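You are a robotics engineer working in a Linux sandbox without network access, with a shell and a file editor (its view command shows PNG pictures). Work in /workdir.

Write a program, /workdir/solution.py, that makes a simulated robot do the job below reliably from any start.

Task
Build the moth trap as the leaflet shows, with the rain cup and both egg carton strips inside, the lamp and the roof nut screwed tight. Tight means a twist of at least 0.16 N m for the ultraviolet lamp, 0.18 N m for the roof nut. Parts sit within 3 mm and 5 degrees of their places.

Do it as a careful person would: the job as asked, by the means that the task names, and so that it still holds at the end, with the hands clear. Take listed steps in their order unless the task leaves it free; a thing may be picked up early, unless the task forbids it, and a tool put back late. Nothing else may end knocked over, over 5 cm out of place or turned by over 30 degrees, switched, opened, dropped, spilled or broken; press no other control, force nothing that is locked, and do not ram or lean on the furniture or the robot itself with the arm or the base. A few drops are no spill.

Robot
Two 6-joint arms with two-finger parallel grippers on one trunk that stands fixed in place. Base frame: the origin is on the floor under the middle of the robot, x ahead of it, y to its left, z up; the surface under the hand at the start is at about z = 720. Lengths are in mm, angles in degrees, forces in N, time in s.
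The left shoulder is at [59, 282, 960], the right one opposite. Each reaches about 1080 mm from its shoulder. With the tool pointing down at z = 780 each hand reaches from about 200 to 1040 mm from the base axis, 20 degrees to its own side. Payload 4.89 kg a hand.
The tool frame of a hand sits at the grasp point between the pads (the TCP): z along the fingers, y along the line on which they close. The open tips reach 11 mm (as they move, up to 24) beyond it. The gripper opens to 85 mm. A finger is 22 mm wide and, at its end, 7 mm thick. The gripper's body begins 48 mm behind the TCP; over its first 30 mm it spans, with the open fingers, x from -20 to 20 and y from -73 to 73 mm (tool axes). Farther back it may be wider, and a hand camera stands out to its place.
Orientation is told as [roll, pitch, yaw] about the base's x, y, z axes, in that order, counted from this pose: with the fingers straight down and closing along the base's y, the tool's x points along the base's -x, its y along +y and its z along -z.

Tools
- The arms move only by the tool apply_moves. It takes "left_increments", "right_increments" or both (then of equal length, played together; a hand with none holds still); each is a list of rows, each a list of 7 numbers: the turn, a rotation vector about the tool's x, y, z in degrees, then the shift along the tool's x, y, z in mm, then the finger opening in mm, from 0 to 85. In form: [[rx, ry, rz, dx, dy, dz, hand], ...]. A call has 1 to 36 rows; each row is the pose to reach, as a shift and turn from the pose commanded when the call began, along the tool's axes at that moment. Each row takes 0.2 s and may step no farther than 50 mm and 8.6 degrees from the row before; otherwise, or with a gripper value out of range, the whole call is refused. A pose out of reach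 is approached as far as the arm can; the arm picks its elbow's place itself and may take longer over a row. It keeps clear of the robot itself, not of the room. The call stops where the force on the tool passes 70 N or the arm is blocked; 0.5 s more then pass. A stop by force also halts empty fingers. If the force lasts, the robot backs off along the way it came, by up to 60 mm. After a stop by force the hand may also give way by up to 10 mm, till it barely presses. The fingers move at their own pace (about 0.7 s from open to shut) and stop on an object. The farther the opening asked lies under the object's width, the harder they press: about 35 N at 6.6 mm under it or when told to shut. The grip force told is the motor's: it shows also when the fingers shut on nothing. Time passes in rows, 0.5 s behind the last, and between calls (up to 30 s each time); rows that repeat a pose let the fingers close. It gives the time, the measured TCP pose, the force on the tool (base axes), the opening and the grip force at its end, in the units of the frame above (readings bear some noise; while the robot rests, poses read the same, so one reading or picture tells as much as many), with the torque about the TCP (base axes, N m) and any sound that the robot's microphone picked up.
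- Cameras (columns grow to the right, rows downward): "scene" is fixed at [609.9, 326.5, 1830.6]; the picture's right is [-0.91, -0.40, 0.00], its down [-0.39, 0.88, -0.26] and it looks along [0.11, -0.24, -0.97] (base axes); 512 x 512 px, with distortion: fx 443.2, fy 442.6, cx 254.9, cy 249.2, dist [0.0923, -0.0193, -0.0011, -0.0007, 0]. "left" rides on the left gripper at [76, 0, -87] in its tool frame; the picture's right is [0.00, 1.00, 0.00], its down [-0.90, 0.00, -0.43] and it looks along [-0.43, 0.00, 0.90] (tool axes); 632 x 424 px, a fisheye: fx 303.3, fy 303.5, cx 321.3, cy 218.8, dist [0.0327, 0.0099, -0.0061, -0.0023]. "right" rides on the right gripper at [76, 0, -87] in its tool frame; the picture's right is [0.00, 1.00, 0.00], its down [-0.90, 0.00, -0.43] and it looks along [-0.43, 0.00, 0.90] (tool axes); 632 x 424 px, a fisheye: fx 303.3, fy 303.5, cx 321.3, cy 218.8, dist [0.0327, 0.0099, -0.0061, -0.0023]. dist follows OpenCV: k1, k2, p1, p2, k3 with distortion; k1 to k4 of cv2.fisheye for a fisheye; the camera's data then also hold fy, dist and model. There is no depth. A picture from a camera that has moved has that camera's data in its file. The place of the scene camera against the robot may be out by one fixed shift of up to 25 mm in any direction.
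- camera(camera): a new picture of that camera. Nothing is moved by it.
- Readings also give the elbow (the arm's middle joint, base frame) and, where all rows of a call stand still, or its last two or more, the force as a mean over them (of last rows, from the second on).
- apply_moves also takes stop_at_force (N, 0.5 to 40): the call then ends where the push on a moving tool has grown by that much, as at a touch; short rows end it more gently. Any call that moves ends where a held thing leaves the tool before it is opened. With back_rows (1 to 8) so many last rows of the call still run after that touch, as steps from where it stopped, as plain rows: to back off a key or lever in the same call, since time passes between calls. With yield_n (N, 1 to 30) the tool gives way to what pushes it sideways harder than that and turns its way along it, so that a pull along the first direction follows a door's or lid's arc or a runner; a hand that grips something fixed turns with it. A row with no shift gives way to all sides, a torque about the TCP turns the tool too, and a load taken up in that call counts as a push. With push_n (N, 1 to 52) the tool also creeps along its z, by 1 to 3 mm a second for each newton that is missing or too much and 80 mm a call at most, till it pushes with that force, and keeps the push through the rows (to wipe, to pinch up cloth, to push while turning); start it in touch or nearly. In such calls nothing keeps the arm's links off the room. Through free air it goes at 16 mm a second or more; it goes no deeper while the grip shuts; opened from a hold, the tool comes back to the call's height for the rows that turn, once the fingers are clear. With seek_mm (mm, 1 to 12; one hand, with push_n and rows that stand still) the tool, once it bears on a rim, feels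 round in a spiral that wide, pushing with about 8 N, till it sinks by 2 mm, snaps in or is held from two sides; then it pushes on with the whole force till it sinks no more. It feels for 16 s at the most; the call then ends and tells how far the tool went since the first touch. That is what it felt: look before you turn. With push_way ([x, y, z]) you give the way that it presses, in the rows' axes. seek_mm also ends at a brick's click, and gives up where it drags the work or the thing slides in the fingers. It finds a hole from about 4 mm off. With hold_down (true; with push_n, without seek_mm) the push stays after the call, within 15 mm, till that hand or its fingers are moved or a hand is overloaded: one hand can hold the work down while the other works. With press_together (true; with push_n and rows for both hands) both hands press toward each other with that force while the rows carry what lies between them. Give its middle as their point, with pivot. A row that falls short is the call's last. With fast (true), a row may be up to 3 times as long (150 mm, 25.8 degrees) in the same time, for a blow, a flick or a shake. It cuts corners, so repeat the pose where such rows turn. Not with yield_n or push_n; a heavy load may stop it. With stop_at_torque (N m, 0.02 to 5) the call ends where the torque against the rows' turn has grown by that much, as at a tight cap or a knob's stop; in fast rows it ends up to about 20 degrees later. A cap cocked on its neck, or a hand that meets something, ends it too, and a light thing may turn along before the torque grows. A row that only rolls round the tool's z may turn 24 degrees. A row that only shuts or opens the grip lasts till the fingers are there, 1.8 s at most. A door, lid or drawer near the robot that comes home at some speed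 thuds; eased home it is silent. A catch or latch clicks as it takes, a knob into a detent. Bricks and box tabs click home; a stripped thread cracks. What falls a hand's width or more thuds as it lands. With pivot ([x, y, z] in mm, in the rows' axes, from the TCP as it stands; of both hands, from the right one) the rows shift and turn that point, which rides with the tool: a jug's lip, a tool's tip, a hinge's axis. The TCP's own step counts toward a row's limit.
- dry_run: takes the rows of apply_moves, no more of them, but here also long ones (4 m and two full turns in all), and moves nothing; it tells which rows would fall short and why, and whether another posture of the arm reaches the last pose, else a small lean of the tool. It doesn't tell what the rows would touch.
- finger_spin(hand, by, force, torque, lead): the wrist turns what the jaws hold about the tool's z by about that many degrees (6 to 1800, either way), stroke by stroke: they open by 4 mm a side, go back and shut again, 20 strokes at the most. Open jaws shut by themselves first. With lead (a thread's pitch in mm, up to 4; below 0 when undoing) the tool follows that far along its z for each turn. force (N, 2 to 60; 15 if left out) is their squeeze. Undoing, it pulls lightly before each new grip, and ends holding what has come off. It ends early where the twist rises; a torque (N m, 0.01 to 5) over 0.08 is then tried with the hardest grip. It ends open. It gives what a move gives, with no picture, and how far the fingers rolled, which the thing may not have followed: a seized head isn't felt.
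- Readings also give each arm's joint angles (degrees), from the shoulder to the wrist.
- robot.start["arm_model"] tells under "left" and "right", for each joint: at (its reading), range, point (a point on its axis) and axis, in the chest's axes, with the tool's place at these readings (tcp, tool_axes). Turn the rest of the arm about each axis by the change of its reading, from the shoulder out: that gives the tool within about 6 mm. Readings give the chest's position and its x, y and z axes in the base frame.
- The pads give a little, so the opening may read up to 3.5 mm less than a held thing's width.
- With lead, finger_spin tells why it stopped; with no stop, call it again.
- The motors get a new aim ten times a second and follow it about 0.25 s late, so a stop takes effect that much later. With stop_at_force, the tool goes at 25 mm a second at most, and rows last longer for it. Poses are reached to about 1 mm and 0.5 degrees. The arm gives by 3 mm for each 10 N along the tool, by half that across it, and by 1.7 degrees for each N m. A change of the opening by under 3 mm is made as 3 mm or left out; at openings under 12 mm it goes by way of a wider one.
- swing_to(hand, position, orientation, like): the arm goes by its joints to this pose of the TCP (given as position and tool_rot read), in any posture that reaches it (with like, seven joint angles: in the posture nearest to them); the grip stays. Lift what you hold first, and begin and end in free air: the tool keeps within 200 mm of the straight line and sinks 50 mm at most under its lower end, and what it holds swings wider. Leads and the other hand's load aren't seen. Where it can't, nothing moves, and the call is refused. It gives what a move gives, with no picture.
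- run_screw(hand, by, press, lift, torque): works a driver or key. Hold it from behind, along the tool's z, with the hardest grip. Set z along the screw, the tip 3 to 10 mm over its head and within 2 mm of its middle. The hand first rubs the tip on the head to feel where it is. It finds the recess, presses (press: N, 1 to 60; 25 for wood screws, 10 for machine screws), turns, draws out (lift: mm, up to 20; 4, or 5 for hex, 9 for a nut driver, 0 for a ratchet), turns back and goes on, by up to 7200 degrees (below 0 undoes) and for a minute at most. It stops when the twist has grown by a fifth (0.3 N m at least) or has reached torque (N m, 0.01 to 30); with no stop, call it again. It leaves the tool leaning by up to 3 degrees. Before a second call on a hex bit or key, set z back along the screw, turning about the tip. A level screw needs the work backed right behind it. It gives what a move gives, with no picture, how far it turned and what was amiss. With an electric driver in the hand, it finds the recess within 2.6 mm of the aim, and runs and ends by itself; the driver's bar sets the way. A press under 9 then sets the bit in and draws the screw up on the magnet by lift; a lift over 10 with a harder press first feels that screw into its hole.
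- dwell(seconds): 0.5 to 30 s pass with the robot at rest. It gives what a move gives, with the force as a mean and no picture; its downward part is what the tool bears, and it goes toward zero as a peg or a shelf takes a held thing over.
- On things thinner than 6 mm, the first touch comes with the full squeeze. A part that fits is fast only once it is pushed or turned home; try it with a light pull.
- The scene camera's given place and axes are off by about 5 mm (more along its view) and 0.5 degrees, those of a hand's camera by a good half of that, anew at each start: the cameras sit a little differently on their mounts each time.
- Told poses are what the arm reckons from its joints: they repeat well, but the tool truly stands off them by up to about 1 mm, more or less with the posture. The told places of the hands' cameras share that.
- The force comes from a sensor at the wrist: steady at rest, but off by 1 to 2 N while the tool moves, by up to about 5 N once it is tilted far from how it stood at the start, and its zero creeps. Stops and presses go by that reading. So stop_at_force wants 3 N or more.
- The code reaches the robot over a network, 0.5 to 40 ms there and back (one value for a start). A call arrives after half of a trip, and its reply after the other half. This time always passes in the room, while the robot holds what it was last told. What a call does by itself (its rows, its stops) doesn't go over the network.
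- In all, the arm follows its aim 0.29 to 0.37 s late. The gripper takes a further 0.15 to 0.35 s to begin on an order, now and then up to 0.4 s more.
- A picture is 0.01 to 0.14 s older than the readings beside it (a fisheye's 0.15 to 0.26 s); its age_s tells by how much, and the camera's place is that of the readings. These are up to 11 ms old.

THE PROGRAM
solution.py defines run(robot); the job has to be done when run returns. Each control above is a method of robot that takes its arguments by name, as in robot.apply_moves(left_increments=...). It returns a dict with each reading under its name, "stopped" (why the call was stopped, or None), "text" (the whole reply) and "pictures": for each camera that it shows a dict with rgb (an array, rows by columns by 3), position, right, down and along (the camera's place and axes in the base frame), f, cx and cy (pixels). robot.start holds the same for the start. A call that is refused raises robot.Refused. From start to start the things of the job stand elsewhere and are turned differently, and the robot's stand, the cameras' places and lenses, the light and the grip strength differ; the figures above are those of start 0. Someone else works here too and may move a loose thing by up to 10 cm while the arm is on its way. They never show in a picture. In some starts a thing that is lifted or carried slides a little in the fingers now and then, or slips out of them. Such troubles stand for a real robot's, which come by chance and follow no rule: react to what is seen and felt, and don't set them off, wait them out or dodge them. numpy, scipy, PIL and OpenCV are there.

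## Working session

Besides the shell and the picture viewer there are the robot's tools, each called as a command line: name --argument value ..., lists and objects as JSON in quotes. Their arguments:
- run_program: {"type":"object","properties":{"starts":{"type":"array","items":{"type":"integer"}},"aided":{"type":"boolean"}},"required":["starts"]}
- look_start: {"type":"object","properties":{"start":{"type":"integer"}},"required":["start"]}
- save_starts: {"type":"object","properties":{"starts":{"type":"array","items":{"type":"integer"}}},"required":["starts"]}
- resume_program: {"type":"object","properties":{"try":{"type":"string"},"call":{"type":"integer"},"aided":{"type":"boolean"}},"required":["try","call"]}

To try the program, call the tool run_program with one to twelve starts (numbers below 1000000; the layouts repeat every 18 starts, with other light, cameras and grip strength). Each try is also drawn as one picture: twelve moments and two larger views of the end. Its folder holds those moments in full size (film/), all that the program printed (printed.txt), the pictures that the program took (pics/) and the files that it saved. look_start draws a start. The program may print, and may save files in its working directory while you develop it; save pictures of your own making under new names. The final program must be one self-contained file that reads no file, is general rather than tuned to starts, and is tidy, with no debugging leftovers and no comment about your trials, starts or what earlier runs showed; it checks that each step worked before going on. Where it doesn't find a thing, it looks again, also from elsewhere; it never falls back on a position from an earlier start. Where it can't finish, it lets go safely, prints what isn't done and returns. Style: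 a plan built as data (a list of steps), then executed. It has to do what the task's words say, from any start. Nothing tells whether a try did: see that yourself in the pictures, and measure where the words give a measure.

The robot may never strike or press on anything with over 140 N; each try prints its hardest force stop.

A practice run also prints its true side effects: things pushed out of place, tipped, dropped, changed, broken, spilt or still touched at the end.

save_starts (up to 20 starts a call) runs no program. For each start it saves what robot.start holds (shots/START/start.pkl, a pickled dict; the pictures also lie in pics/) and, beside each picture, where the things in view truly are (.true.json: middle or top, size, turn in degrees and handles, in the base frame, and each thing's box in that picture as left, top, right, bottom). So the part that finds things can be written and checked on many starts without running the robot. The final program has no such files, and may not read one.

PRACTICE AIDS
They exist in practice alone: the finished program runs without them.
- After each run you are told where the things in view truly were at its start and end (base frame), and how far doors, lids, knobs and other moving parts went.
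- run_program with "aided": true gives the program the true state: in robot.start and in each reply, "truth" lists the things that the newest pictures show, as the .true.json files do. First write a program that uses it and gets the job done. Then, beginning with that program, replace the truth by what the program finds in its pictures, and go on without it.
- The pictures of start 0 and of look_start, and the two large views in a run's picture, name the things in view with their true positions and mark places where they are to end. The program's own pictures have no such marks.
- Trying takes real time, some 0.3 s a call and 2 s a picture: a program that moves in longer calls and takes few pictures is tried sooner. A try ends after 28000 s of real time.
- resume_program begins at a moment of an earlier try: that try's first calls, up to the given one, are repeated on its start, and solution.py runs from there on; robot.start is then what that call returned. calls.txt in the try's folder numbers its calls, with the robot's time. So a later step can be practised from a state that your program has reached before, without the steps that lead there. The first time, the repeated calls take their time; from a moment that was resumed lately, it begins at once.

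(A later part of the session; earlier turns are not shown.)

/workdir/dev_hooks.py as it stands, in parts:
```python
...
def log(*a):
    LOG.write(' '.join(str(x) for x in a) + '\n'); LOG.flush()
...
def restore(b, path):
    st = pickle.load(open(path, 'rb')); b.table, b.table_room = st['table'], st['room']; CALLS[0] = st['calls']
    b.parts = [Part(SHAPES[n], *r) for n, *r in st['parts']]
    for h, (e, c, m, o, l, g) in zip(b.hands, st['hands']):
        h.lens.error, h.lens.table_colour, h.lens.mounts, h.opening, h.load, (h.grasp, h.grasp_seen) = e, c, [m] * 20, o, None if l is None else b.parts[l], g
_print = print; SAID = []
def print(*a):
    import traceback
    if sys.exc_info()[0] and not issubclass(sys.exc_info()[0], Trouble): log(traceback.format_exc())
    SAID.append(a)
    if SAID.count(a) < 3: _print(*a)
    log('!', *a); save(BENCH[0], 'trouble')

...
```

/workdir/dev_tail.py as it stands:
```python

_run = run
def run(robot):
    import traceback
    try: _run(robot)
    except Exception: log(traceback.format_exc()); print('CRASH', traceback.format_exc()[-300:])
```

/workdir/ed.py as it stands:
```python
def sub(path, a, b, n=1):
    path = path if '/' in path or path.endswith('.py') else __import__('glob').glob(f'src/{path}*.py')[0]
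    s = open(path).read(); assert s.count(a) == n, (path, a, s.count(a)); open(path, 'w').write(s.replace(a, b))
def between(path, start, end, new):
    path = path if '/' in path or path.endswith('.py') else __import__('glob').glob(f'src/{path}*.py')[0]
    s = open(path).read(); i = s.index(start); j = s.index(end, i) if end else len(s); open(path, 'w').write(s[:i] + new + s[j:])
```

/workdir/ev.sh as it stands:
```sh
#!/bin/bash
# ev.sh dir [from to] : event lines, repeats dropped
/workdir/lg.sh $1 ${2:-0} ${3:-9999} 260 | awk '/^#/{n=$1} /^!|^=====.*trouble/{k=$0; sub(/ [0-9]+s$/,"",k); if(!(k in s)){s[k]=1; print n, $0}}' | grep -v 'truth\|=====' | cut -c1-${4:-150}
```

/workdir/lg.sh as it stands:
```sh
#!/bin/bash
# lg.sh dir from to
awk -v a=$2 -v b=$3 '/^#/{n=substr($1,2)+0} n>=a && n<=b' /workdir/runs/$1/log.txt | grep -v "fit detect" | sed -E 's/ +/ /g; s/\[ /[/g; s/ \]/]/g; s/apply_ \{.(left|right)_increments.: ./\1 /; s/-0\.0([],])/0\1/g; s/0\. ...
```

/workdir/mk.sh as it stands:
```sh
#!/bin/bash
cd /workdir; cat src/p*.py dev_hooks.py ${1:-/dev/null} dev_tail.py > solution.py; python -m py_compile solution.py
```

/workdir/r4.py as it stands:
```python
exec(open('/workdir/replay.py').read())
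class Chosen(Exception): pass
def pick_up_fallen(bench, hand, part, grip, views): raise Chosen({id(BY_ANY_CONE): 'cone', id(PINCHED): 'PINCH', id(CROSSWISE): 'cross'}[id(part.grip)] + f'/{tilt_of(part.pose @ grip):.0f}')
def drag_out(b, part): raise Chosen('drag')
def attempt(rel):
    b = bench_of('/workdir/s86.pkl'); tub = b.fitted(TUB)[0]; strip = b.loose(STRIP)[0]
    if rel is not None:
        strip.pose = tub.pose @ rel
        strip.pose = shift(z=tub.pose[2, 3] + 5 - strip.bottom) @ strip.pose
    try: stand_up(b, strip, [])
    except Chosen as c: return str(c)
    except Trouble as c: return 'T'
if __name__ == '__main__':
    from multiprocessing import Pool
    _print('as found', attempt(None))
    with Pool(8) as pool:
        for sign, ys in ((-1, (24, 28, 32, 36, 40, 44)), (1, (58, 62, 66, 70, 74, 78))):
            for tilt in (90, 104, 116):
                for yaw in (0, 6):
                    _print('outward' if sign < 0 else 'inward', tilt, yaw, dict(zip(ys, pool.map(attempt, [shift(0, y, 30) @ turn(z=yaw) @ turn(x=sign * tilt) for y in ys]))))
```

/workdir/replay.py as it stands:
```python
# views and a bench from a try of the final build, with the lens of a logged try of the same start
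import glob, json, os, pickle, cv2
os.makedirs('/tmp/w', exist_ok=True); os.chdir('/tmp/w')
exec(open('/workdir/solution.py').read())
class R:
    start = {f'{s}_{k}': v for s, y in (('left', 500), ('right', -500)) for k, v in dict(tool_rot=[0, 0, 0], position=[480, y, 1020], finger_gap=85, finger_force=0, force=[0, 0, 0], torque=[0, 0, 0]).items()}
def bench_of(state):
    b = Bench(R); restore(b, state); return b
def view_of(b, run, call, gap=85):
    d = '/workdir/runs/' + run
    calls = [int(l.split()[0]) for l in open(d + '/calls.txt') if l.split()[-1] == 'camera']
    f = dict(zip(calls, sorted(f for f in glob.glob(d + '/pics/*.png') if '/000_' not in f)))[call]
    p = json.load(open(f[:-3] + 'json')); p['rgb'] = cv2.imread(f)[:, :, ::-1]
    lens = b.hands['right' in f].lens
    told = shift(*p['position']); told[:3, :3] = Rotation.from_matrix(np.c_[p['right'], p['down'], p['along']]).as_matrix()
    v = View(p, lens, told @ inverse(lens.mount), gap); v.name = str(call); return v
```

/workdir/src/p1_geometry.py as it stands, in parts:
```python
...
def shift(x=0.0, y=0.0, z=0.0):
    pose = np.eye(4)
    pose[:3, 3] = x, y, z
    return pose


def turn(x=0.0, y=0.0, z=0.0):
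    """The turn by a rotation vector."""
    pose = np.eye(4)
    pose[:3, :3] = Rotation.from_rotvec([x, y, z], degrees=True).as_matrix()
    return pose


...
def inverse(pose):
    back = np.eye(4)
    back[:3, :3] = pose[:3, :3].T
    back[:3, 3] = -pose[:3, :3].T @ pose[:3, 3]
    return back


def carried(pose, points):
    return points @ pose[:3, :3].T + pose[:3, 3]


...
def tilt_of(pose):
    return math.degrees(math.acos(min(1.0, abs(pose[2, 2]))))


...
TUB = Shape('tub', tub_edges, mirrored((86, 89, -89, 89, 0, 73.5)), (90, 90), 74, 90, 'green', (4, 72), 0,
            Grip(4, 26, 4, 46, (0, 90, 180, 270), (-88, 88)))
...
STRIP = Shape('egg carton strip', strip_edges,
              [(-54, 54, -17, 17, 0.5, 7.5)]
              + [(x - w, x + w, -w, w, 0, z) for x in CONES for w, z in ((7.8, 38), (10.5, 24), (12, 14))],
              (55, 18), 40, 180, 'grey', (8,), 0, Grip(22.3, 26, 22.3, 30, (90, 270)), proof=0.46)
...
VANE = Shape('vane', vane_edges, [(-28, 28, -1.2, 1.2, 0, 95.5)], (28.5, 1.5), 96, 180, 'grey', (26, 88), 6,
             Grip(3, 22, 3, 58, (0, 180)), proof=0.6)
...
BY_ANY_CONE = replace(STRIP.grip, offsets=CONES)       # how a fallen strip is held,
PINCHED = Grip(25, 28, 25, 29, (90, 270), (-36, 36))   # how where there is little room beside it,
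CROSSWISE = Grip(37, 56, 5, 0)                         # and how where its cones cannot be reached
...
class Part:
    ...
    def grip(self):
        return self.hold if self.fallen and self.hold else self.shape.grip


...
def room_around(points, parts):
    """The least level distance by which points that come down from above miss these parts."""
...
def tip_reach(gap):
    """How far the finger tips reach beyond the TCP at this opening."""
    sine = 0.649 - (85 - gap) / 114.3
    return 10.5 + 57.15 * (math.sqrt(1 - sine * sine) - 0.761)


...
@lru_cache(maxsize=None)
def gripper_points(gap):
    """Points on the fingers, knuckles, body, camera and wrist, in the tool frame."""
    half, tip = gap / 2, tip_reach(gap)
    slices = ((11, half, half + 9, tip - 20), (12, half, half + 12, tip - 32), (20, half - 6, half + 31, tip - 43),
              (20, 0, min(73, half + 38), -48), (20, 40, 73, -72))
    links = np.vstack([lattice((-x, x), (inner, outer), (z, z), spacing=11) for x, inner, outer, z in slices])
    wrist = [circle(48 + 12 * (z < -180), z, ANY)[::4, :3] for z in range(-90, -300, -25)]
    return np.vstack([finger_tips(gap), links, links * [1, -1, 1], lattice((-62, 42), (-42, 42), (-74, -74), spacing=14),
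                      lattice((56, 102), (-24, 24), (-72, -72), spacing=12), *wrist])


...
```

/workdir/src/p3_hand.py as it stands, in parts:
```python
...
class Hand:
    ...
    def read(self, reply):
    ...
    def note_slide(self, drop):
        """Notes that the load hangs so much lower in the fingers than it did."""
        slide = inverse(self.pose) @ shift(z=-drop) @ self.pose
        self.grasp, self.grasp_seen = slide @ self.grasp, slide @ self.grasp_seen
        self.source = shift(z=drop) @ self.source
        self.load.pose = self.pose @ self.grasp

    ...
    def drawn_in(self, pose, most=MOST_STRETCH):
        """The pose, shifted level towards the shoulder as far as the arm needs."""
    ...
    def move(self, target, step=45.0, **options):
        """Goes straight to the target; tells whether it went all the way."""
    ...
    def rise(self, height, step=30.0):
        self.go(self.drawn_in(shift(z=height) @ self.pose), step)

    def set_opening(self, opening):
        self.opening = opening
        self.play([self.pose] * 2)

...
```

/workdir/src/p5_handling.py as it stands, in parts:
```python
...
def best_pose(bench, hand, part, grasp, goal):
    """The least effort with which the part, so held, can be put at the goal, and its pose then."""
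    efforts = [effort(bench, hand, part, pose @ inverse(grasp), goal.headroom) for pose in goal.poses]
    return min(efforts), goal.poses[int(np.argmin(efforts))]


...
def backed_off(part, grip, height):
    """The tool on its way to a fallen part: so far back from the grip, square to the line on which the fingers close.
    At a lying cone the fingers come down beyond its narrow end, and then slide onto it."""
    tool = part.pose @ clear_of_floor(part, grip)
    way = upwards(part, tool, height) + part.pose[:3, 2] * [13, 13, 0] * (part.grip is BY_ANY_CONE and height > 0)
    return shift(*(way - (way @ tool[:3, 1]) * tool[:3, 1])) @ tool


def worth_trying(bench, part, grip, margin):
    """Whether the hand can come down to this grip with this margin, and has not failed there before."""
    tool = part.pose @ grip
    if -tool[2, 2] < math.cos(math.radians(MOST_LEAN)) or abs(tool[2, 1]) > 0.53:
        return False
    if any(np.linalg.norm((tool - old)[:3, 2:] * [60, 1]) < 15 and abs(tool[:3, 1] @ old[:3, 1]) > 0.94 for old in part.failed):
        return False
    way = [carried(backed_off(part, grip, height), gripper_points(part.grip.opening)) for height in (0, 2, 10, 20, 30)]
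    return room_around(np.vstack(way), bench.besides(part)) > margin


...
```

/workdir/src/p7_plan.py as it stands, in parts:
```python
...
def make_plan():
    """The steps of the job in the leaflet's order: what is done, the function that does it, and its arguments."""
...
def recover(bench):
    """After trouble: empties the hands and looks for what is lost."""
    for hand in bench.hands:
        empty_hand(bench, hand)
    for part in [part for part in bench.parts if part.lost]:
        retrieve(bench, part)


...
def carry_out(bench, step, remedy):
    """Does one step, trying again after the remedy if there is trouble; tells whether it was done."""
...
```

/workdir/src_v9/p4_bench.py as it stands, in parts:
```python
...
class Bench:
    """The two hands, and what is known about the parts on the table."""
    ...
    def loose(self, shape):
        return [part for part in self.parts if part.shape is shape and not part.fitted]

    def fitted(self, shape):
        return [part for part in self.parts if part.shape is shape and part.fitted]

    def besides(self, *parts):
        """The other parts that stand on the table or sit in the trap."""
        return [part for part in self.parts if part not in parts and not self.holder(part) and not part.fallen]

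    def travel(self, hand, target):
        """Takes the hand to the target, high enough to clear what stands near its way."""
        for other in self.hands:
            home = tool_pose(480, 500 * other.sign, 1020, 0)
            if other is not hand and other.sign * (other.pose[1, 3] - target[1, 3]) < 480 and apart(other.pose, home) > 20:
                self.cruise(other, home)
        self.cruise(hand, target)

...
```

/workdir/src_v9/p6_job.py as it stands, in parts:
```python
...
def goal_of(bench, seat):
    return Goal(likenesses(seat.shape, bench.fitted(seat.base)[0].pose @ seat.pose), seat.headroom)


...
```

```bash
cd /workdir && cat > r5.py <<'EOF'
exec(open('/workdir/r4.py').read().split("if __name__")[0])
def pick_up_fallen(bench, hand, part, grip, views):
    t = inverse(bench.fitted(TUB)[0].pose) @ backed_off(part, grip, 0)
    raise Chosen({id(BY_ANY_CONE): 'cone', id(PINCHED): 'PINCH', id(CROSSWISE): 'cross'}[id(part.grip)] + f' tip {(t @ shift(z=tip_reach(part.grip.opening)))[:3, 3].round(1)} dir {t[:3, 2].round(2)} closing {t[:3, 1].round(2)}')
_print(attempt(None))
for y, tilt in ((24, -104), (32, -104), (36, -104), (62, 104), (66, 104), (70, 104)):
    _print(y, tilt, attempt(shift(0, y, 30) @ turn(x=tilt)))
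EOF
python r5.py
```

```text
PINCH tip [35.5 72.2 14.9] dir [ 0.01 -0.49 -0.87] closing [1.   0.   0.01]
24 -104 cross tip [35.3 43.9 25.7] dir [-0.26  0.5  -0.83] closing [-0.    0.86  0.52]
32 -104 PINCH tip [36.  71.1 21.9] dir [-0.    0.28 -0.96] closing [ 1. -0.  0.]
36 -104 PINCH tip [36.  74.8 14.3] dir [ 0.   -0.41 -0.91] closing [ 1. -0.  0.]
62 104 cross tip [34.7 46.  25. ] dir [-0.26  0.47 -0.84] closing [-0.    0.87  0.48]
66 104 PINCH tip [36.  26.9 21.9] dir [ 0.   -0.28 -0.96] closing [ 1. -0. -0.]
70 104 PINCH tip [-36.   30.4  18.1] dir [-0.    0.07 -1.  ] closing [ 1. -0. -0.]
```

```bash
cd /workdir && python - <<'EOF'
from ed import *
sub('p1', "def gripper_points(gap):", "def gripper_points(gap, spacing=11):")
sub('p1', "(z, z), spacing=11) for x, inner, outer, z in slices])", "(z, z), spacing=spacing) for x, inner, outer, z in slices])")
sub('p5', """    way = [carried(backed_off(part, grip, height), gripper_points(part.grip.opening)) for height in (0, 2, 10, 20, 30)]
    return room_around(np.vstack(way), bench.besides(part)) > margin
""", """    way = [backed_off(part, grip, height) for height in (0, 2, 10, 20, 30)]
    clouds = (gripper_points(part.grip.opening, spacing) for spacing in (11, 4))    # a wall may pass between coarse points
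    return all(room_around(np.vstack([carried(pose, cloud) for pose in way]), bench.besides(part)) > margin for cloud in clouds)
""")
EOF
./mk.sh; time python r5.py; time python r4.py
```

```text
PINCH tip [35.5 73.3 22.4] dir [ 0.01  0.19 -0.98] closing [1.   0.   0.01]
24 -104 cross tip [35.3 43.9 25.7] dir [-0.26  0.5  -0.83] closing [-0.    0.86  0.52]
32 -104 PINCH tip [36.  71.1 21.9] dir [-0.    0.28 -0.96] closing [ 1. -0.  0.]
36 -104 PINCH tip [36.  74.6 23.3] dir [-0.    0.41 -0.91] closing [ 1. -0.  0.]
62 104 cross tip [34.7 46.  25. ] dir [-0.26  0.47 -0.84] closing [-0.    0.87  0.48]
66 104 PINCH tip [36.  26.9 21.9] dir [ 0.   -0.28 -0.96] closing [ 1. -0. -0.]
70 104 PINCH tip [-36.   30.4  18.1] dir [-0.    0.07 -1.  ] closing [ 1. -0. -0.]
as found PINCH/11
outward 90 0 {24: 'cross/33', 28: 'cross/33', 32: 'PINCH/18', 36: 'PINCH/26', 40: 'drag', 44: 'drag'}
outward 90 6 {24: 'cross/30', 28: 'PINCH/30', 32: 'PINCH/22', 36: 'PINCH/22', 40: 'drag', 44: 'cross/15'}
outward 104 0 {24: 'cross/34', 28: 'cross/34', 32: 'PINCH/16', 36: 'PINCH/24', 40: 'drag', 44: 'drag'}
outward 104 6 {24: 'PINCH/16', 28: 'PINCH/28', 32: 'PINCH/24', 36: 'PINCH/24', 40: 'drag', 44: 'cross/14'}
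outward 116 0 {24: 'cross/19', 28: 'PINCH/8', 32: 'PINCH/12', 36: 'PINCH/12', 40: 'drag', 44: 'drag'}
outward 116 6 {24: 'cross/19', 28: 'PINCH/16', 32: 'PINCH/20', 36: 'PINCH/20', 40: 'drag', 44: 'cross/11'}
inward 90 0 {58: 'cross/33', 62: 'cross/33', 66: 'PINCH/18', 70: 'PINCH/2', 74: 'PINCH/2', 78: 'PINCH/2'}
inward 90 6 {58: 'cross/30', 62: 'cross/30', 66: 'PINCH/22', 70: 'PINCH/22', 74: 'PINCH/2', 78: 'PINCH/2'}
inward 104 0 {58: 'cross/29', 62: 'cross/32', 66: 'PINCH/16', 70: 'PINCH/4', 74: 'PINCH/8', 78: 'PINCH/8'}
inward 104 6 {58: 'cross/29', 62: 'cross/29', 66: 'PINCH/24', 70: 'PINCH/20', 74: 'PINCH/0', 78: 'PINCH/4'}
inward 116 0 {58: 'cross/26', 62: 'cross/30', 66: 'PINCH/0', 70: 'PINCH/8', 74: 'PINCH/12', 78: 'PINCH/12'}
inward 116 6 {58: 'cross/26', 62: 'cross/26', 66: 'PINCH/8', 70: 'PINCH/0', 74: 'PINCH/4', 78: 'PINCH/12'}
real	0m23.897s
user	0m23.837s
sys	0m0.260s

real	2m26.105s
user	4m33.256s
sys	0m3.146s
```

```bash
cd /workdir && cat > body_probe.py <<'EOF'

_pick = pick_up_fallen
def pick_up_fallen(b, hand, part, grip, views):
    _print('pick', {id(BY_ANY_CONE): 'cone', id(PINCHED): 'PINCH', id(CROSSWISE): 'cross'}.get(id(part.grip)), round(tilt_of(part.pose @ grip)))
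    _pick(b, hand, part, grip, views)
def run(robot):
    b = Bench(robot); restore(b, '/workdir/s86.pkl')
    strip = b.loose(STRIP)[0]; strip.lost = True
    recover(b)
    for step in make_plan()[4:6]:
        if not carry_out(b, step, recover):
            print('FAILED', step[0]); break
    carry_out(b, ('clear', withdraw), unload)
EOF
./mk.sh body_probe.py
```

```text
(no output)
```

resume_program --try "044_start86" --call 142 --aided true

```text
start 86: the program ran to its end; ended at 316 s after 6 calls; force stops 0; side effects: none; picture: runs/052_start86/film.png
truly, at the start (base frame, mm): moth trap tub middle [841.0, 78.0, 757.0], turned 154.0 degrees; egg carton strip middle [663.0, 123.0, 740.0], turned -99.0 degrees; egg carton strip middle [764.0, -351.0, 740.0], turned 145.0 degrees; rain cup middle [681.0, -121.0, 737.0], turned 144.0 degrees; funnel lid middle [995.0, 425.0, 748.0], turned -113.0 degrees; vane middle [768.0, 516.0, 774.0], turned -107.0 degrees; vane middle [756.0, 476.0, 774.0], turned -107.0 degrees; vane middle [743.0, 436.0, 774.0], turned -107.0 degrees; vane middle [730.0, 396.0, 774.0], turned -107.0 degrees; rain roof middle [876.0, -156.0, 730.0], turned -104.0 degrees; ultraviolet lamp middle [715.0, 346.0, 793.0], turned -107.0 degrees; roof nut middle [899.0, -292.0, 728.0], turned 163.0 degrees
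truly, at the end (base frame, mm): moth trap tub middle [775.0, 20.0, 757.0], turned 139.0 degrees; egg carton strip middle [741.0, -19.0, 740.0], turned -41.0 degrees; egg carton strip middle [764.0, -351.0, 740.0], turned 145.0 degrees; rain cup middle [775.0, 20.0, 741.0], turned 167.0 degrees; funnel lid middle [995.0, 425.0, 748.0], turned -113.0 degrees; vane middle [768.0, 516.0, 774.0], turned -107.0 degrees; vane middle [756.0, 476.0, 774.0], turned -107.0 degrees; vane middle [743.0, 436.0, 774.0], turned -107.0 degrees; vane middle [730.0, 396.0, 774.0], turned -107.0 degrees; rain roof middle [876.0, -156.0, 730.0], turned -104.0 degrees; ultraviolet lamp middle [715.0, 346.0, 793.0], turned -107.0 degrees; roof nut middle [899.0, -292.0, 728.0], turned 163.0 degrees; vane rack middle [741.0, 430.0, 732.0], turned -107.0 degrees
CRASH log('! truth', [(t['name'].split()[-1], t['centre'], t['yaw'], t['tilt']) for t in hand.truth or [] if any(t['name'].endswith(n) for n in names)])
                                                                                       ^^^^^^^^^^
AttributeError: 'Hand' object has no attribute 'truth'
```

```bash
cd /workdir && sed -i "s/for t in hand.truth or \[\]/for t in getattr(hand, 'truth', None) or []/" dev_hooks.py && ./mk.sh body_probe.py
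```

```text
(no output)
```

resume_program --try "044_start86" --call 142 --aided true

```text
start 86: the program ran to its end; ended at 634 s after 135 calls; force stops 0; side effects: none; picture: runs/053_start86/film.png
truly, at the start (base frame, mm): moth trap tub middle [841.0, 78.0, 757.0], turned 154.0 degrees; egg carton strip middle [663.0, 123.0, 740.0], turned -99.0 degrees; egg carton strip middle [764.0, -351.0, 740.0], turned 145.0 degrees; rain cup middle [681.0, -121.0, 737.0], turned 144.0 degrees; funnel lid middle [995.0, 425.0, 748.0], turned -113.0 degrees; vane middle [768.0, 516.0, 774.0], turned -107.0 degrees; vane middle [756.0, 476.0, 774.0], turned -107.0 degrees; vane middle [743.0, 436.0, 774.0], turned -107.0 degrees; vane middle [730.0, 396.0, 774.0], turned -107.0 degrees; rain roof middle [876.0, -156.0, 730.0], turned -104.0 degrees; ultraviolet lamp middle [715.0, 346.0, 793.0], turned -107.0 degrees; roof nut middle [899.0, -292.0, 728.0], turned 163.0 degrees
truly, at the end (base frame, mm): moth trap tub middle [773.0, 18.0, 757.0], turned 139.0 degrees; egg carton strip middle [740.0, -19.0, 744.0], turned 139.0 degrees; egg carton strip middle [806.0, 57.0, 744.0], turned 139.0 degrees; rain cup middle [773.0, 18.0, 741.0], turned 168.0 degrees; funnel lid middle [995.0, 425.0, 748.0], turned -113.0 degrees; vane middle [768.0, 516.0, 774.0], turned -107.0 degrees; vane middle [756.0, 476.0, 774.0], turned -107.0 degrees; vane middle [743.0, 436.0, 774.0], turned -107.0 degrees; vane middle [730.0, 396.0, 774.0], turned -107.0 degrees; rain roof middle [876.0, -156.0, 730.0], turned -104.0 degrees; ultraviolet lamp middle [715.0, 346.0, 793.0], turned -107.0 degrees; roof nut middle [899.0, -292.0, 728.0],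 turned 163.0 degrees; vane rack middle [741.0, 430.0, 732.0], turned -107.0 degrees
pick PINCH 12
pick cone 54
```

```bash
cd /workdir && cat > body_lay.py <<'EOF'

RNG, DONE = [], set()
def rng(b):
    if not RNG: RNG.append(np.random.default_rng(int(abs(b.hands[0].lens.error).sum() * 1e5)))
    return RNG[0]
_pick = pick_up_fallen
def pick_up_fallen(b, hand, part, grip, views):
    kind = {id(BY_ANY_CONE): 'cone', id(PINCHED): 'PINCH', id(CROSSWISE): 'cross'}.get(id(part.grip))
    rel = inverse(b.fitted(TUB)[0].pose) @ part.pose
    log('! pick', kind, round(tilt_of(part.pose @ grip)), 'foot', rel[:3, 3].round(), 'axis', rel[:3, 2].round(2))
    _pick(b, hand, part, grip, views)
_line_up = line_up
def line_up(b, hand, seat):
    if seat.shape is STRIP and id(seat) not in DONE:
        DONE.add(id(seat)); r = rng(b)
        home = best_pose(b, hand, hand.load, hand.grasp, goal_of(b, seat))[1]
        pose = home @ shift(r.uniform(-6, 6), r.uniform(-10, 10), 78) @ turn(x=r.choice([-1, 1]) * r.uniform(30, 48)) @ shift(z=-20)
        b.travel(hand, hand.drawn_in(shift(z=25) @ pose @ inverse(hand.grasp)))
        hand.move(hand.drawn_in(pose @ inverse(hand.grasp)), 5, stop_at_force=6)
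        log('! DROP'); hand.set_opening(hand.gap + 6); hand.set_opening(0)
    return _line_up(b, hand, seat)
_shut = shut_on
def shut_on(b, hand, part, grip):
    s = rng(b).choice([5, 8, 12, 15, 18]) if part.shape is VANE and id(part) not in DONE else 0
    DONE.add(id(part))
    if s: hand.rise(s, 3)
    _shut(b, hand, part, grip)
    if s: log('! fake', s); hand.note_slide(-s)
EOF
./mk.sh body_lay.py
```

```text
(no output)
```

run_program --starts '[80,81,83,85,86,87,88,91]' --aided true

```text
start 80: the program ran to its end; ended at 359 s after 143 calls; force stops 0; side effects: none; picture: runs/054_start80/film.png
truly, at the start (base frame, mm): moth trap tub middle [759.0, 114.0, 757.0], turned -11.0 degrees; egg carton strip middle [661.0, -71.0, 740.0], turned -2.0 degrees; egg carton strip middle [706.0, -293.0, 740.0], turned 104.0 degrees; rain cup middle [680.0, -133.0, 737.0], turned 72.0 degrees; funnel lid middle [859.0, 449.0, 748.0], turned 179.0 degrees; vane middle [658.0, 446.0, 774.0], turned -99.0 degrees; vane middle [651.0, 405.0, 774.0], turned -99.0 degrees; vane middle [644.0, 363.0, 774.0], turned -99.0 degrees; vane middle [637.0, 322.0, 774.0], turned -99.0 degrees; rain roof middle [960.0, -156.0, 730.0], turned -3.0 degrees; ultraviolet lamp middle [629.0, 271.0, 793.0], turned -99.0 degrees; roof nut middle [892.0, -301.0, 728.0], turned -93.0 degrees; vane rack middle [643.0, 357.0, 732.0], turned -99.0 degrees
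truly, at the end (base frame, mm): moth trap tub middle [731.0, 80.0, 757.0], turned -11.0 degrees; egg carton strip middle [661.0, -71.0, 740.0], turned -2.0 degrees; egg carton strip middle [688.0, 618.0, 734.0], turned -130.0 degrees; rain cup middle [731.0, 80.0, 741.0], turned 90.0 degrees; funnel lid middle [859.0, 449.0, 748.0], turned 179.0 degrees; vane middle [658.0, 446.0, 774.0], turned -99.0 degrees; vane middle [651.0, 405.0, 774.0], turned -99.0 degrees; vane middle [644.0, 363.0, 774.0], turned -99.0 degrees; vane middle [637.0, 322.0, 774.0], turned -99.0 degrees; rain roof middle [960.0, -156.0, 730.0], turned -3.0 degrees; ultraviolet lamp middle [629.0, 271.0, 793.0], turned -99.0 degrees; roof nut middle [892.0, -301.0, 728.0], turned -93.0 degrees; vane rack middle [643.0, 357.0, 732.0], turned -99.0 degrees
lay egg carton strip 1 in its fence: the egg carton strip slipped out of the fingers
lay egg carton strip 1 in its fence: the egg carton strip is not where it was
lay egg carton strip 1 in its fence: the egg carton strip has moved out of reach
lay egg carton strip 1 in its fence: the egg carton strip cannot be gripped
lay egg carton strip 1 in its fence: the egg carton strip cannot be gripped
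Not done: lay egg carton strip 1 in its fence; lay egg carton strip 2 in its fence; press the funnel lid on; screw the lamp in tight; stand vane 1 in its slot; stand vane 2 in its slot; stand vane 3 in its slot; stand vane 4 in its slot; put the roof on; screw the roof nut on tight

start 81: the program ran to its end; ended at 1229 s after 498 calls; force stops 0; side effects: none; picture: runs/054_start81/film.png
truly, at the start (base frame, mm): moth trap tub middle [831.0, 65.0, 757.0], turned 136.0 degrees; egg carton strip middle [639.0, -136.0, 740.0], turned -153.0 degrees; egg carton strip middle [656.0, -331.0, 740.0], turned 99.0 degrees; rain cup middle [803.0, -356.0, 737.0], turned 40.0 degrees; funnel lid middle [887.0, 375.0, 748.0], turned 158.0 degrees; vane middle [675.0, 467.0, 774.0], turned -82.0 degrees; vane middle [681.0, 426.0, 774.0], turned -82.0 degrees; vane middle [686.0, 384.0, 774.0], turned -82.0 degrees; vane middle [692.0, 343.0, 774.0], turned -82.0 degrees; rain roof middle [851.0, -210.0, 730.0], turned -158.0 degrees; ultraviolet lamp middle [699.0, 291.0, 793.0], turned -82.0 degrees; roof nut middle [613.0, 40.0, 728.0], turned -71.0 degrees; vane rack middle [687.0, 378.0, 732.0], turned -82.0 degrees
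truly, at the end (base frame, mm): moth trap tub middle [761.0, 81.0, 757.0], turned 110.0 degrees; egg carton strip middle [808.0, 99.0, 744.0], turned -70.0 degrees; rain cup middle [760.0, 80.0, 741.0], turned 60.0 degrees; funnel lid middle [760.0, 80.0, 796.0], turned 110.0 degrees; vane middle [778.0, 31.0, 846.0], turned -160.0 degrees; vane middle [712.0, 62.0, 846.0], turned -70.0 degrees; vane middle [743.0, 129.0, 846.0], turned -160.0 degrees; vane middle [809.0, 97.0, 846.0], turned -70.0 degrees; rain roof middle [761.0, 80.0, 914.0], turned -142.0 degrees; ultraviolet lamp middle [760.0, 80.0, 873.0], turned -121.0 degrees; roof nut middle [760.0, 80.0, 932.0], turned -65.0 degrees; vane rack middle [687.0, 378.0, 732.0], turned -82.0 degrees
lay egg carton strip 1 in its fence: the egg carton strip slipped out of the fingers
lay egg carton strip 2 in its fence: the egg carton strip slipped out of the fingers
The moth trap is built.

start 83: the program ran to its end; ended at 992 s after 538 calls; force stops 0; side effects: trap cup on the floor; picture: runs/054_start83/film.png
truly, at the start (base frame, mm): moth trap tub middle [858.0, 113.0, 757.0], turned 46.0 degrees; egg carton strip middle [655.0, -15.0, 740.0], turned -41.0 degrees; egg carton strip middle [674.0, -210.0, 740.0], turned 160.0 degrees; rain cup middle [777.0, -247.0, 737.0], turned 28.0 degrees; funnel lid middle [868.0, 450.0, 748.0], turned 108.0 degrees; vane middle [673.0, 473.0, 774.0], turned -90.0 degrees; vane middle [673.0, 431.0, 774.0], turned -90.0 degrees; vane middle [674.0, 389.0, 774.0], turned -90.0 degrees; vane middle [674.0, 347.0, 774.0], turned -90.0 degrees; rain roof middle [943.0, -141.0, 730.0], turned 14.0 degrees; ultraviolet lamp middle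 [674.0, 295.0, 793.0], turned -90.0 degrees; roof nut middle [763.0, -101.0, 728.0], turned -40.0 degrees; vane rack middle [674.0, 383.0, 732.0], turned -90.0 degrees
truly, at the end (base frame, mm): moth trap tub middle [716.0, 110.0, 757.0], turned 46.0 degrees; egg carton strip middle [655.0, -15.0, 740.0], turned -41.0 degrees; egg carton strip middle [674.0, -210.0, 740.0], turned 160.0 degrees; rain cup middle [356.0, -451.0, 16.0], turned -133.0 degrees; funnel lid middle [868.0, 450.0, 748.0], turned 108.0 degrees; vane middle [673.0, 473.0, 774.0], turned -90.0 degrees; vane middle [673.0, 431.0, 774.0], turned -90.0 degrees; vane middle [674.0, 389.0, 774.0], turned -90.0 degrees; vane middle [674.0, 347.0, 774.0], turned -90.0 degrees; rain roof middle [943.0, -141.0, 730.0], turned 14.0 degrees; ultraviolet lamp middle [674.0, 295.0, 793.0], turned -90.0 degrees; roof nut middle [763.0, -101.0, 728.0], turned -40.0 degrees; vane rack middle [674.0, 383.0, 732.0], turned -90.0 degrees
set the rain cup on its peg: the rain cup slipped out of the fingers
set the rain cup on its peg: the rain cup slipped out of the fingers
set the rain cup on its peg: the rain cup was not found again
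set the rain cup on its peg: the rain cup was not found again
Not done: set the rain cup on its peg; lay egg carton strip 1 in its fence; lay egg carton strip 2 in its fence; press the funnel lid on; screw the lamp in tight; stand vane 1 in its slot; stand vane 2 in its slot; stand vane 3 in its slot; stand vane 4 in its slot; put the roof on; screw the roof nut on tight

start 85: the program ran to its end; ended at 1474 s after 604 calls; force stops 0; side effects: none; picture: runs/054_start85/film.png
truly, at the start (base frame, mm): moth trap tub middle [836.0, 14.0, 757.0], turned -162.0 degrees; egg carton strip middle [624.0, -13.0, 740.0], turned 158.0 degrees; egg carton strip middle [660.0, -411.0, 740.0], turned 65.0 degrees; rain cup middle [864.0, -368.0, 737.0], turned -89.0 degrees; funnel lid middle [836.0, 360.0, 748.0], turned 86.0 degrees; vane middle [585.0, 342.0, 774.0], turned -72.0 degrees; vane middle [598.0, 302.0, 774.0], turned -72.0 degrees; vane middle [611.0, 262.0, 774.0], turned -72.0 degrees; vane middle [624.0, 222.0, 774.0], turned -72.0 degrees; rain roof middle [804.0, -200.0, 730.0], turned -90.0 degrees; ultraviolet lamp middle [640.0, 173.0, 793.0], turned -72.0 degrees; roof nut middle [817.0, -425.0, 728.0], turned 42.0 degrees; vane rack middle [613.0, 256.0, 732.0], turned -72.0 degrees
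truly, at the end (base frame, mm): moth trap tub middle [731.0, 20.0, 757.0], turned -169.0 degrees; egg carton strip middle [721.0, 68.0, 744.0], turned -169.0 degrees; egg carton strip middle [740.0, -28.0, 744.0], turned 11.0 degrees; rain cup middle [731.0, 20.0, 741.0], turned -79.0 degrees; funnel lid middle [731.0, 20.0, 796.0], turned 101.0 degrees; vane middle [782.0, 28.0, 846.0], turned -79.0 degrees; vane middle [739.0, -31.0, 846.0], turned -169.0 degrees; vane middle [680.0, 12.0, 846.0], turned -79.0 degrees; vane middle [723.0, 71.0, 846.0], turned -169.0 degrees; rain roof middle [730.0, 20.0, 914.0], turned -82.0 degrees; ultraviolet lamp middle [731.0, 20.0, 873.0], turned -84.0 degrees; roof nut middle [731.0, 20.0, 932.0], turned 27.0 degrees; vane rack middle [613.0, 256.0, 732.0], turned -72.0 degrees
find its fences: the tub is not where it was
lay egg carton strip 1 in its fence: the egg carton strip slipped out of the fingers
lay egg carton strip 1 in its fence: the egg carton strip slipped out of the fingers
lay egg carton strip 2 in its fence: the egg carton strip slipped out of the fingers
The moth trap is built.

start 86: the program ran to its end; ended at 1304 s after 540 calls; force stops 0; side effects: none; picture: runs/054_start86/film.png
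truly, at the start (base frame, mm): moth trap tub middle [841.0, 78.0, 757.0], turned 154.0 degrees; egg carton strip middle [663.0, 123.0, 740.0], turned -99.0 degrees; egg carton strip middle [764.0, -351.0, 740.0], turned 145.0 degrees; rain cup middle [681.0, -121.0, 737.0], turned 144.0 degrees; funnel lid middle [995.0, 425.0, 748.0], turned -113.0 degrees; vane middle [768.0, 516.0, 774.0], turned -107.0 degrees; vane middle [756.0, 476.0, 774.0], turned -107.0 degrees; vane middle [743.0, 436.0, 774.0], turned -107.0 degrees; vane middle [730.0, 396.0, 774.0], turned -107.0 degrees; rain roof middle [876.0, -156.0, 730.0], turned -104.0 degrees; ultraviolet lamp middle [715.0, 346.0, 793.0], turned -107.0 degrees; roof nut middle [899.0, -292.0, 728.0], turned 163.0 degrees
truly, at the end (base frame, mm): moth trap tub middle [761.0, 65.0, 757.0], turned 138.0 degrees; egg carton strip middle [795.0, 101.0, 744.0], turned -43.0 degrees; rain cup middle [761.0, 65.0, 741.0], turned 161.0 degrees; funnel lid middle [762.0, 65.0, 796.0], turned -132.0 degrees; vane middle [800.0, 30.0, 846.0], turned -132.0 degrees; vane middle [727.0, 27.0, 846.0], turned -43.0 degrees; vane middle [723.0, 100.0, 846.0], turned -132.0 degrees; vane middle [796.0, 103.0, 846.0], turned -43.0 degrees; rain roof middle [761.0, 65.0, 914.0], turned -91.0 degrees; ultraviolet lamp middle [762.0, 65.0, 873.0], turned -118.0 degrees; roof nut middle [762.0, 65.0, 932.0], turned 163.0 degrees; vane rack middle [741.0, 430.0, 732.0], turned -107.0 degrees
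lay egg carton strip 1 in its fence: the egg carton strip slipped out of the fingers
lay egg carton strip 1 in its fence: the egg carton strip slipped out of the fingers
lay egg carton strip 2 in its fence: the egg carton strip slipped out of the fingers
The moth trap is built.

start 87: the program ran to its end; ended at 1186 s after 500 calls; force stops 0; side effects: none; picture: runs/054_start87/film.png
truly, at the start (base frame, mm): moth trap tub middle [835.0, 176.0, 757.0], turned 96.0 degrees; egg carton strip middle [782.0, -79.0, 740.0], turned 62.0 degrees; egg carton strip middle [790.0, -253.0, 740.0], turned 93.0 degrees; rain cup middle [697.0, -140.0, 737.0], turned 91.0 degrees; funnel lid middle [838.0, 399.0, 748.0], turned -178.0 degrees; vane middle [674.0, 553.0, 774.0], turned -87.0 degrees; vane middle [676.0, 511.0, 774.0], turned -87.0 degrees; vane middle [679.0, 469.0, 774.0], turned -87.0 degrees; vane middle [681.0, 427.0, 774.0], turned -87.0 degrees; rain roof middle [932.0, -83.0, 730.0], turned 174.0 degrees; ultraviolet lamp middle [684.0, 375.0, 793.0], turned -87.0 degrees; roof nut middle [983.0, -296.0, 728.0], turned 13.0 degrees; vane rack middle [679.0, 463.0, 732.0], turned -87.0 degrees
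truly, at the end (base frame, mm): moth trap tub middle [747.0, 64.0, 757.0], turned 76.0 degrees; egg carton strip middle [795.0, 53.0, 744.0], turned 76.0 degrees; rain cup middle [747.0, 64.0, 741.0], turned 102.0 degrees; funnel lid middle [748.0, 63.0, 796.0], turned 166.0 degrees; vane middle [735.0, 13.0, 846.0], turned 166.0 degrees; vane middle [697.0, 76.0, 846.0], turned -104.0 degrees; vane middle [761.0, 113.0, 846.0], turned 166.0 degrees; vane middle [798.0, 51.0, 846.0], turned -104.0 degrees; rain roof middle [747.0, 63.0, 914.0], turned -174.0 degrees; ultraviolet lamp middle [748.0, 63.0, 873.0], turned -128.0 degrees; roof nut middle [748.0, 63.0, 932.0], turned 16.0 degrees; vane rack middle [679.0, 463.0, 732.0], turned -87.0 degrees
lay egg carton strip 1 in its fence: the egg carton strip slipped out of the fingers
lay egg carton strip 2 in its fence: the egg carton strip slipped out of the fingers
The moth trap is built.

start 88: the program ran to its end; ended at 243 s after 120 calls; force stops 0; side effects: none; picture: runs/054_start88/film.png
truly, at the start (base frame, mm): moth trap tub middle [909.0, 115.0, 757.0], turned -31.0 degrees; egg carton strip middle [655.0, 46.0, 740.0], turned -161.0 degrees; egg carton strip middle [686.0, -259.0, 740.0], turned 88.0 degrees; rain cup middle [706.0, -360.0, 737.0], turned -4.0 degrees; funnel lid middle [899.0, 423.0, 748.0], turned -14.0 degrees; vane middle [663.0, 356.0, 774.0], turned -89.0 degrees; vane middle [664.0, 314.0, 774.0], turned -89.0 degrees; vane middle [665.0, 272.0, 774.0], turned -89.0 degrees; vane middle [666.0, 230.0, 774.0], turned -89.0 degrees; rain roof middle [862.0, -125.0, 730.0], turned -87.0 degrees; ultraviolet lamp middle [667.0, 178.0, 793.0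], turned -89.0 degrees; roof nut middle [868.0, -283.0, 728.0], turned -158.0 degrees; vane rack middle [665.0, 266.0, 732.0], turned -89.0 degrees
truly, at the end (base frame, mm): moth trap tub middle [760.0, 49.0, 757.0], turned -61.0 degrees; egg carton strip middle [705.0, 26.0, 751.0], turned -62.0 degrees; egg carton strip middle [686.0, -259.0, 740.0], turned 88.0 degrees; rain cup middle [760.0, 49.0, 741.0], turned 29.0 degrees; funnel lid middle [899.0, 423.0, 748.0], turned -14.0 degrees; vane middle [663.0, 356.0, 774.0], turned -89.0 degrees; vane middle [664.0, 314.0, 774.0], turned -89.0 degrees; vane middle [665.0, 272.0, 774.0], turned -89.0 degrees; vane middle [666.0, 230.0, 774.0], turned -89.0 degrees; rain roof middle [862.0, -125.0, 730.0], turned -87.0 degrees; ultraviolet lamp middle [667.0, 178.0, 793.0], turned -89.0 degrees; roof nut middle [868.0, -283.0, 728.0], turned -158.0 degrees; vane rack middle [665.0, 266.0, 732.0], turned -89.0 degrees
lay egg carton strip 1 in its fence: the egg carton strip slipped out of the fingers
lay egg carton strip 1 in its fence: the egg carton strip cannot be gripped
lay egg carton strip 1 in its fence: the egg carton strip cannot be gripped
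Not done: lay egg carton strip 1 in its fence; lay egg carton strip 2 in its fence; press the funnel lid on; screw the lamp in tight; stand vane 1 in its slot; stand vane 2 in its slot; stand vane 3 in its slot; stand vane 4 in its slot; put the roof on; screw the roof nut on tight

start 91: the program ran to its end; ended at 1271 s after 556 calls; force stops 0; side effects: none; picture: runs/054_start91/film.png
truly, at the start (base frame, mm): moth trap tub middle [921.0, -117.0, 757.0], turned 91.0 degrees; egg carton strip middle [881.0, -370.0, 740.0], turned -74.0 degrees; egg carton strip middle [736.0, -341.0, 740.0], turned 117.0 degrees; rain cup middle [627.0, -355.0, 737.0], turned -87.0 degrees; funnel lid middle [836.0, 225.0, 748.0], turned 94.0 degrees; vane middle [677.0, 291.0, 774.0], turned -94.0 degrees; vane middle [675.0, 249.0, 774.0], turned -94.0 degrees; vane middle [672.0, 207.0, 774.0], turned -94.0 degrees; vane middle [669.0, 165.0, 774.0], turned -94.0 degrees; rain roof middle [686.0, -114.0, 730.0], turned 120.0 degrees; ultraviolet lamp middle [665.0, 113.0, 793.0], turned -94.0 degrees; roof nut middle [751.0, -449.0, 728.0], turned 49.0 degrees; vane rack middle [671.0, 201.0, 732.0], turned -94.0 degrees
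truly, at the end (base frame, mm): moth trap tub middle [684.0, -40.0, 757.0], turned 84.0 degrees; egg carton strip middle [734.0, -45.0, 744.0], turned 84.0 degrees; rain cup middle [684.0, -40.0, 741.0], turned -65.0 degrees; funnel lid middle [685.0, -41.0, 796.0], turned 84.0 degrees; vane middle [677.0, -92.0, 846.0], turned 174.0 degrees; vane middle [633.0, -35.0, 846.0], turned -96.0 degrees; vane middle [691.0, 10.0, 846.0], turned 174.0 degrees; vane middle [736.0, -48.0, 846.0], turned -96.0 degrees; rain roof middle [685.0, -42.0, 914.0], turned 107.0 degrees; ultraviolet lamp middle [685.0, -41.0, 873.0], turned -97.0 degrees; roof nut middle [685.0, -41.0, 932.0], turned 54.0 degrees
lay egg carton strip 1 in its fence: the egg carton strip slipped out of the fingers
lay egg carton strip 2 in its fence: the egg carton strip slipped out of the fingers
The moth trap is built.
```

```bash
cd /workdir; for s in 80 83 88; do echo "=== $s"; ./ev.sh 054_start$s 0 9999 170 | head -30; done; for s in 81 85 86 87 91; do echo "=== $s"; grep -h "^! pick\|^! drag\|^! fake\|^! slid" runs/054_start$s/log.txt | sed -E 's/ +/ /g; s/^! //' | tr '\n' ';'; echo; done
```

```text
=== 80
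#85 ! DROP
#86 ! lay egg carton strip 1 in its fence: the egg carton strip slipped out of the fingers
#96 ! locate egg carton strip True fallen [706.9 36.8 744.2] tilt 104 18s
#96 ! locate tub True [730.4 81. 756.9] tilt 0 2s
#96 ! choose 56 4 36 0s ('left','lean',29,29,'to',array([700.,607.,740.]),76)
#96 ! pick cross 29 foot [15. 67. 29.] axis [-0.01 -0.97 -0.24]
#120 ! locate egg carton strip True [846.9 816.6 739.9] tilt 0 20s
#123 ! lay egg carton strip 1 in its fence: the egg carton strip is not where it was
#130 ! locate egg carton strip False fallen [846.9 816.6 739.9] tilt 0 14s
#136 ! locate egg carton strip True [846.5 816.7 739.9] tilt 0 24s
#139 ! lay egg carton strip 1 in its fence: the egg carton strip has moved out of reach
#139 ! lay egg carton strip 1 in its fence: the egg carton strip cannot be gripped
#143 ! Not done: lay egg carton strip 1 in its fence; lay egg carton strip 2 in its fence; press the funnel lid on; screw the lamp in tight; stand vane 1 in its slot; sta
=== 83
#64 ! set the rain cup on its peg: the rain cup slipped out of the fingers
#71 ! locate rain cup True [794.1 -310.2 737.7] tilt 0 5s
#89 ! locate rain cup True fallen [773.7 -338.2 736.9] tilt 74 8s
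#89 ! choose 52 140 120 6s ('right','lean',38,36,'to',array([835.,-291.,721.]),0)
#89 ! pick None 38 foot [-268. -345. 13.] axis [-0.82 -0.49 0.28]
#114 ! locate rain cup True [834.8 -291.3 737.7] tilt 0 8s
#143 ! locate rain cup False fallen [716.9 110.8 735.] tilt 0 1s
#204 ! set the rain cup on its peg: the rain cup was not found again
#538 ! Not done: set the rain cup on its peg; lay egg carton strip 1 in its fence; lay egg carton strip 2 in its fence; press the funnel lid on; screw the lamp in tight; 
=== 88
#107 ! DROP
#108 ! lay egg carton strip 1 in its fence: the egg carton strip slipped out of the fingers
#116 ! locate egg carton strip True [662.1 211. 739.9] tilt 0 10s
#116 ! lay egg carton strip 1 in its fence: the egg carton strip cannot be gripped
#120 ! Not done: lay egg carton strip 1 in its fence; lay egg carton strip 2 in its fence; press the funnel lid on; screw the lamp in tight; stand vane 1 in its slot; sta
=== 81
pick cone 0 foot [-7. 36. 13.] axis [0. 0.01 1. ];pick cross 3 foot [71. 22. 54.] axis [-0.85 -0.07 0.52];fake 12;slid -12;slid 12.0;fake 5;slid -5;slid 5.0;fake 5;slid -5;slid 4.6;fake 5;slid -5;slid 5.2;
=== 85
pick cone 1 foot [-13. 36. 12.] axis [-0.01 -0.01 1. ];pick cone 5 foot [-29. 49. 11.] axis [ 0.08 -0.01 1. ];pick cone 1 foot [-29. 55. 11.] axis [-0.01 0.01 1. ];pick cone 7 foot [ 1. -61. 10.] axis [-0.01 0.27 0.96];slid 1.9;fake 18;slid -18;slid 17.4;fake 15;slid -15;slid 21.7;fake 5;slid -5;slid 5.2;fake 18;slid -18;slid 17.6;
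=== 86
pick cone 9 foot [ 1. 42. 11.] axis [-0.01 0.29 0.96];pick cone 1 foot [-0. 52. 7.] axis [-0.01 0.01 1. ];slid 2.0;pick cone 53 foot [ 31. 105. 18.] axis [ 0.06 0.97 -0.25];fake 15;slid -15;slid 21.7;fake 15;slid -15;slid 15.6;fake 12;slid -12;slid 12.6;fake 18;slid -18;slid 22.8;
=== 87
slid 5.5;slid 2.5;pick cone 29 foot [-79. 61. 71.] axis [0.48 0.01 0.88];fake 12;slid -12;slid 22.2;fake 5;slid -5;slid 5.3;fake 15;slid -15;slid 19.0;fake 15;slid -15;slid 24.2;
=== 91
pick cone 3 foot [-19. 134. 4.] axis [-0.04 -0.04 1. ];pick cone 1 foot [ 1. -62. 11.] axis [-0.02 -0.01 1. ];fake 5;slid -5;slid 5.7;fake 12;slid -12;slid 12.9;fake 15;slid -15;slid 16.9;fake 5;slid -5;slid 5.4;
```

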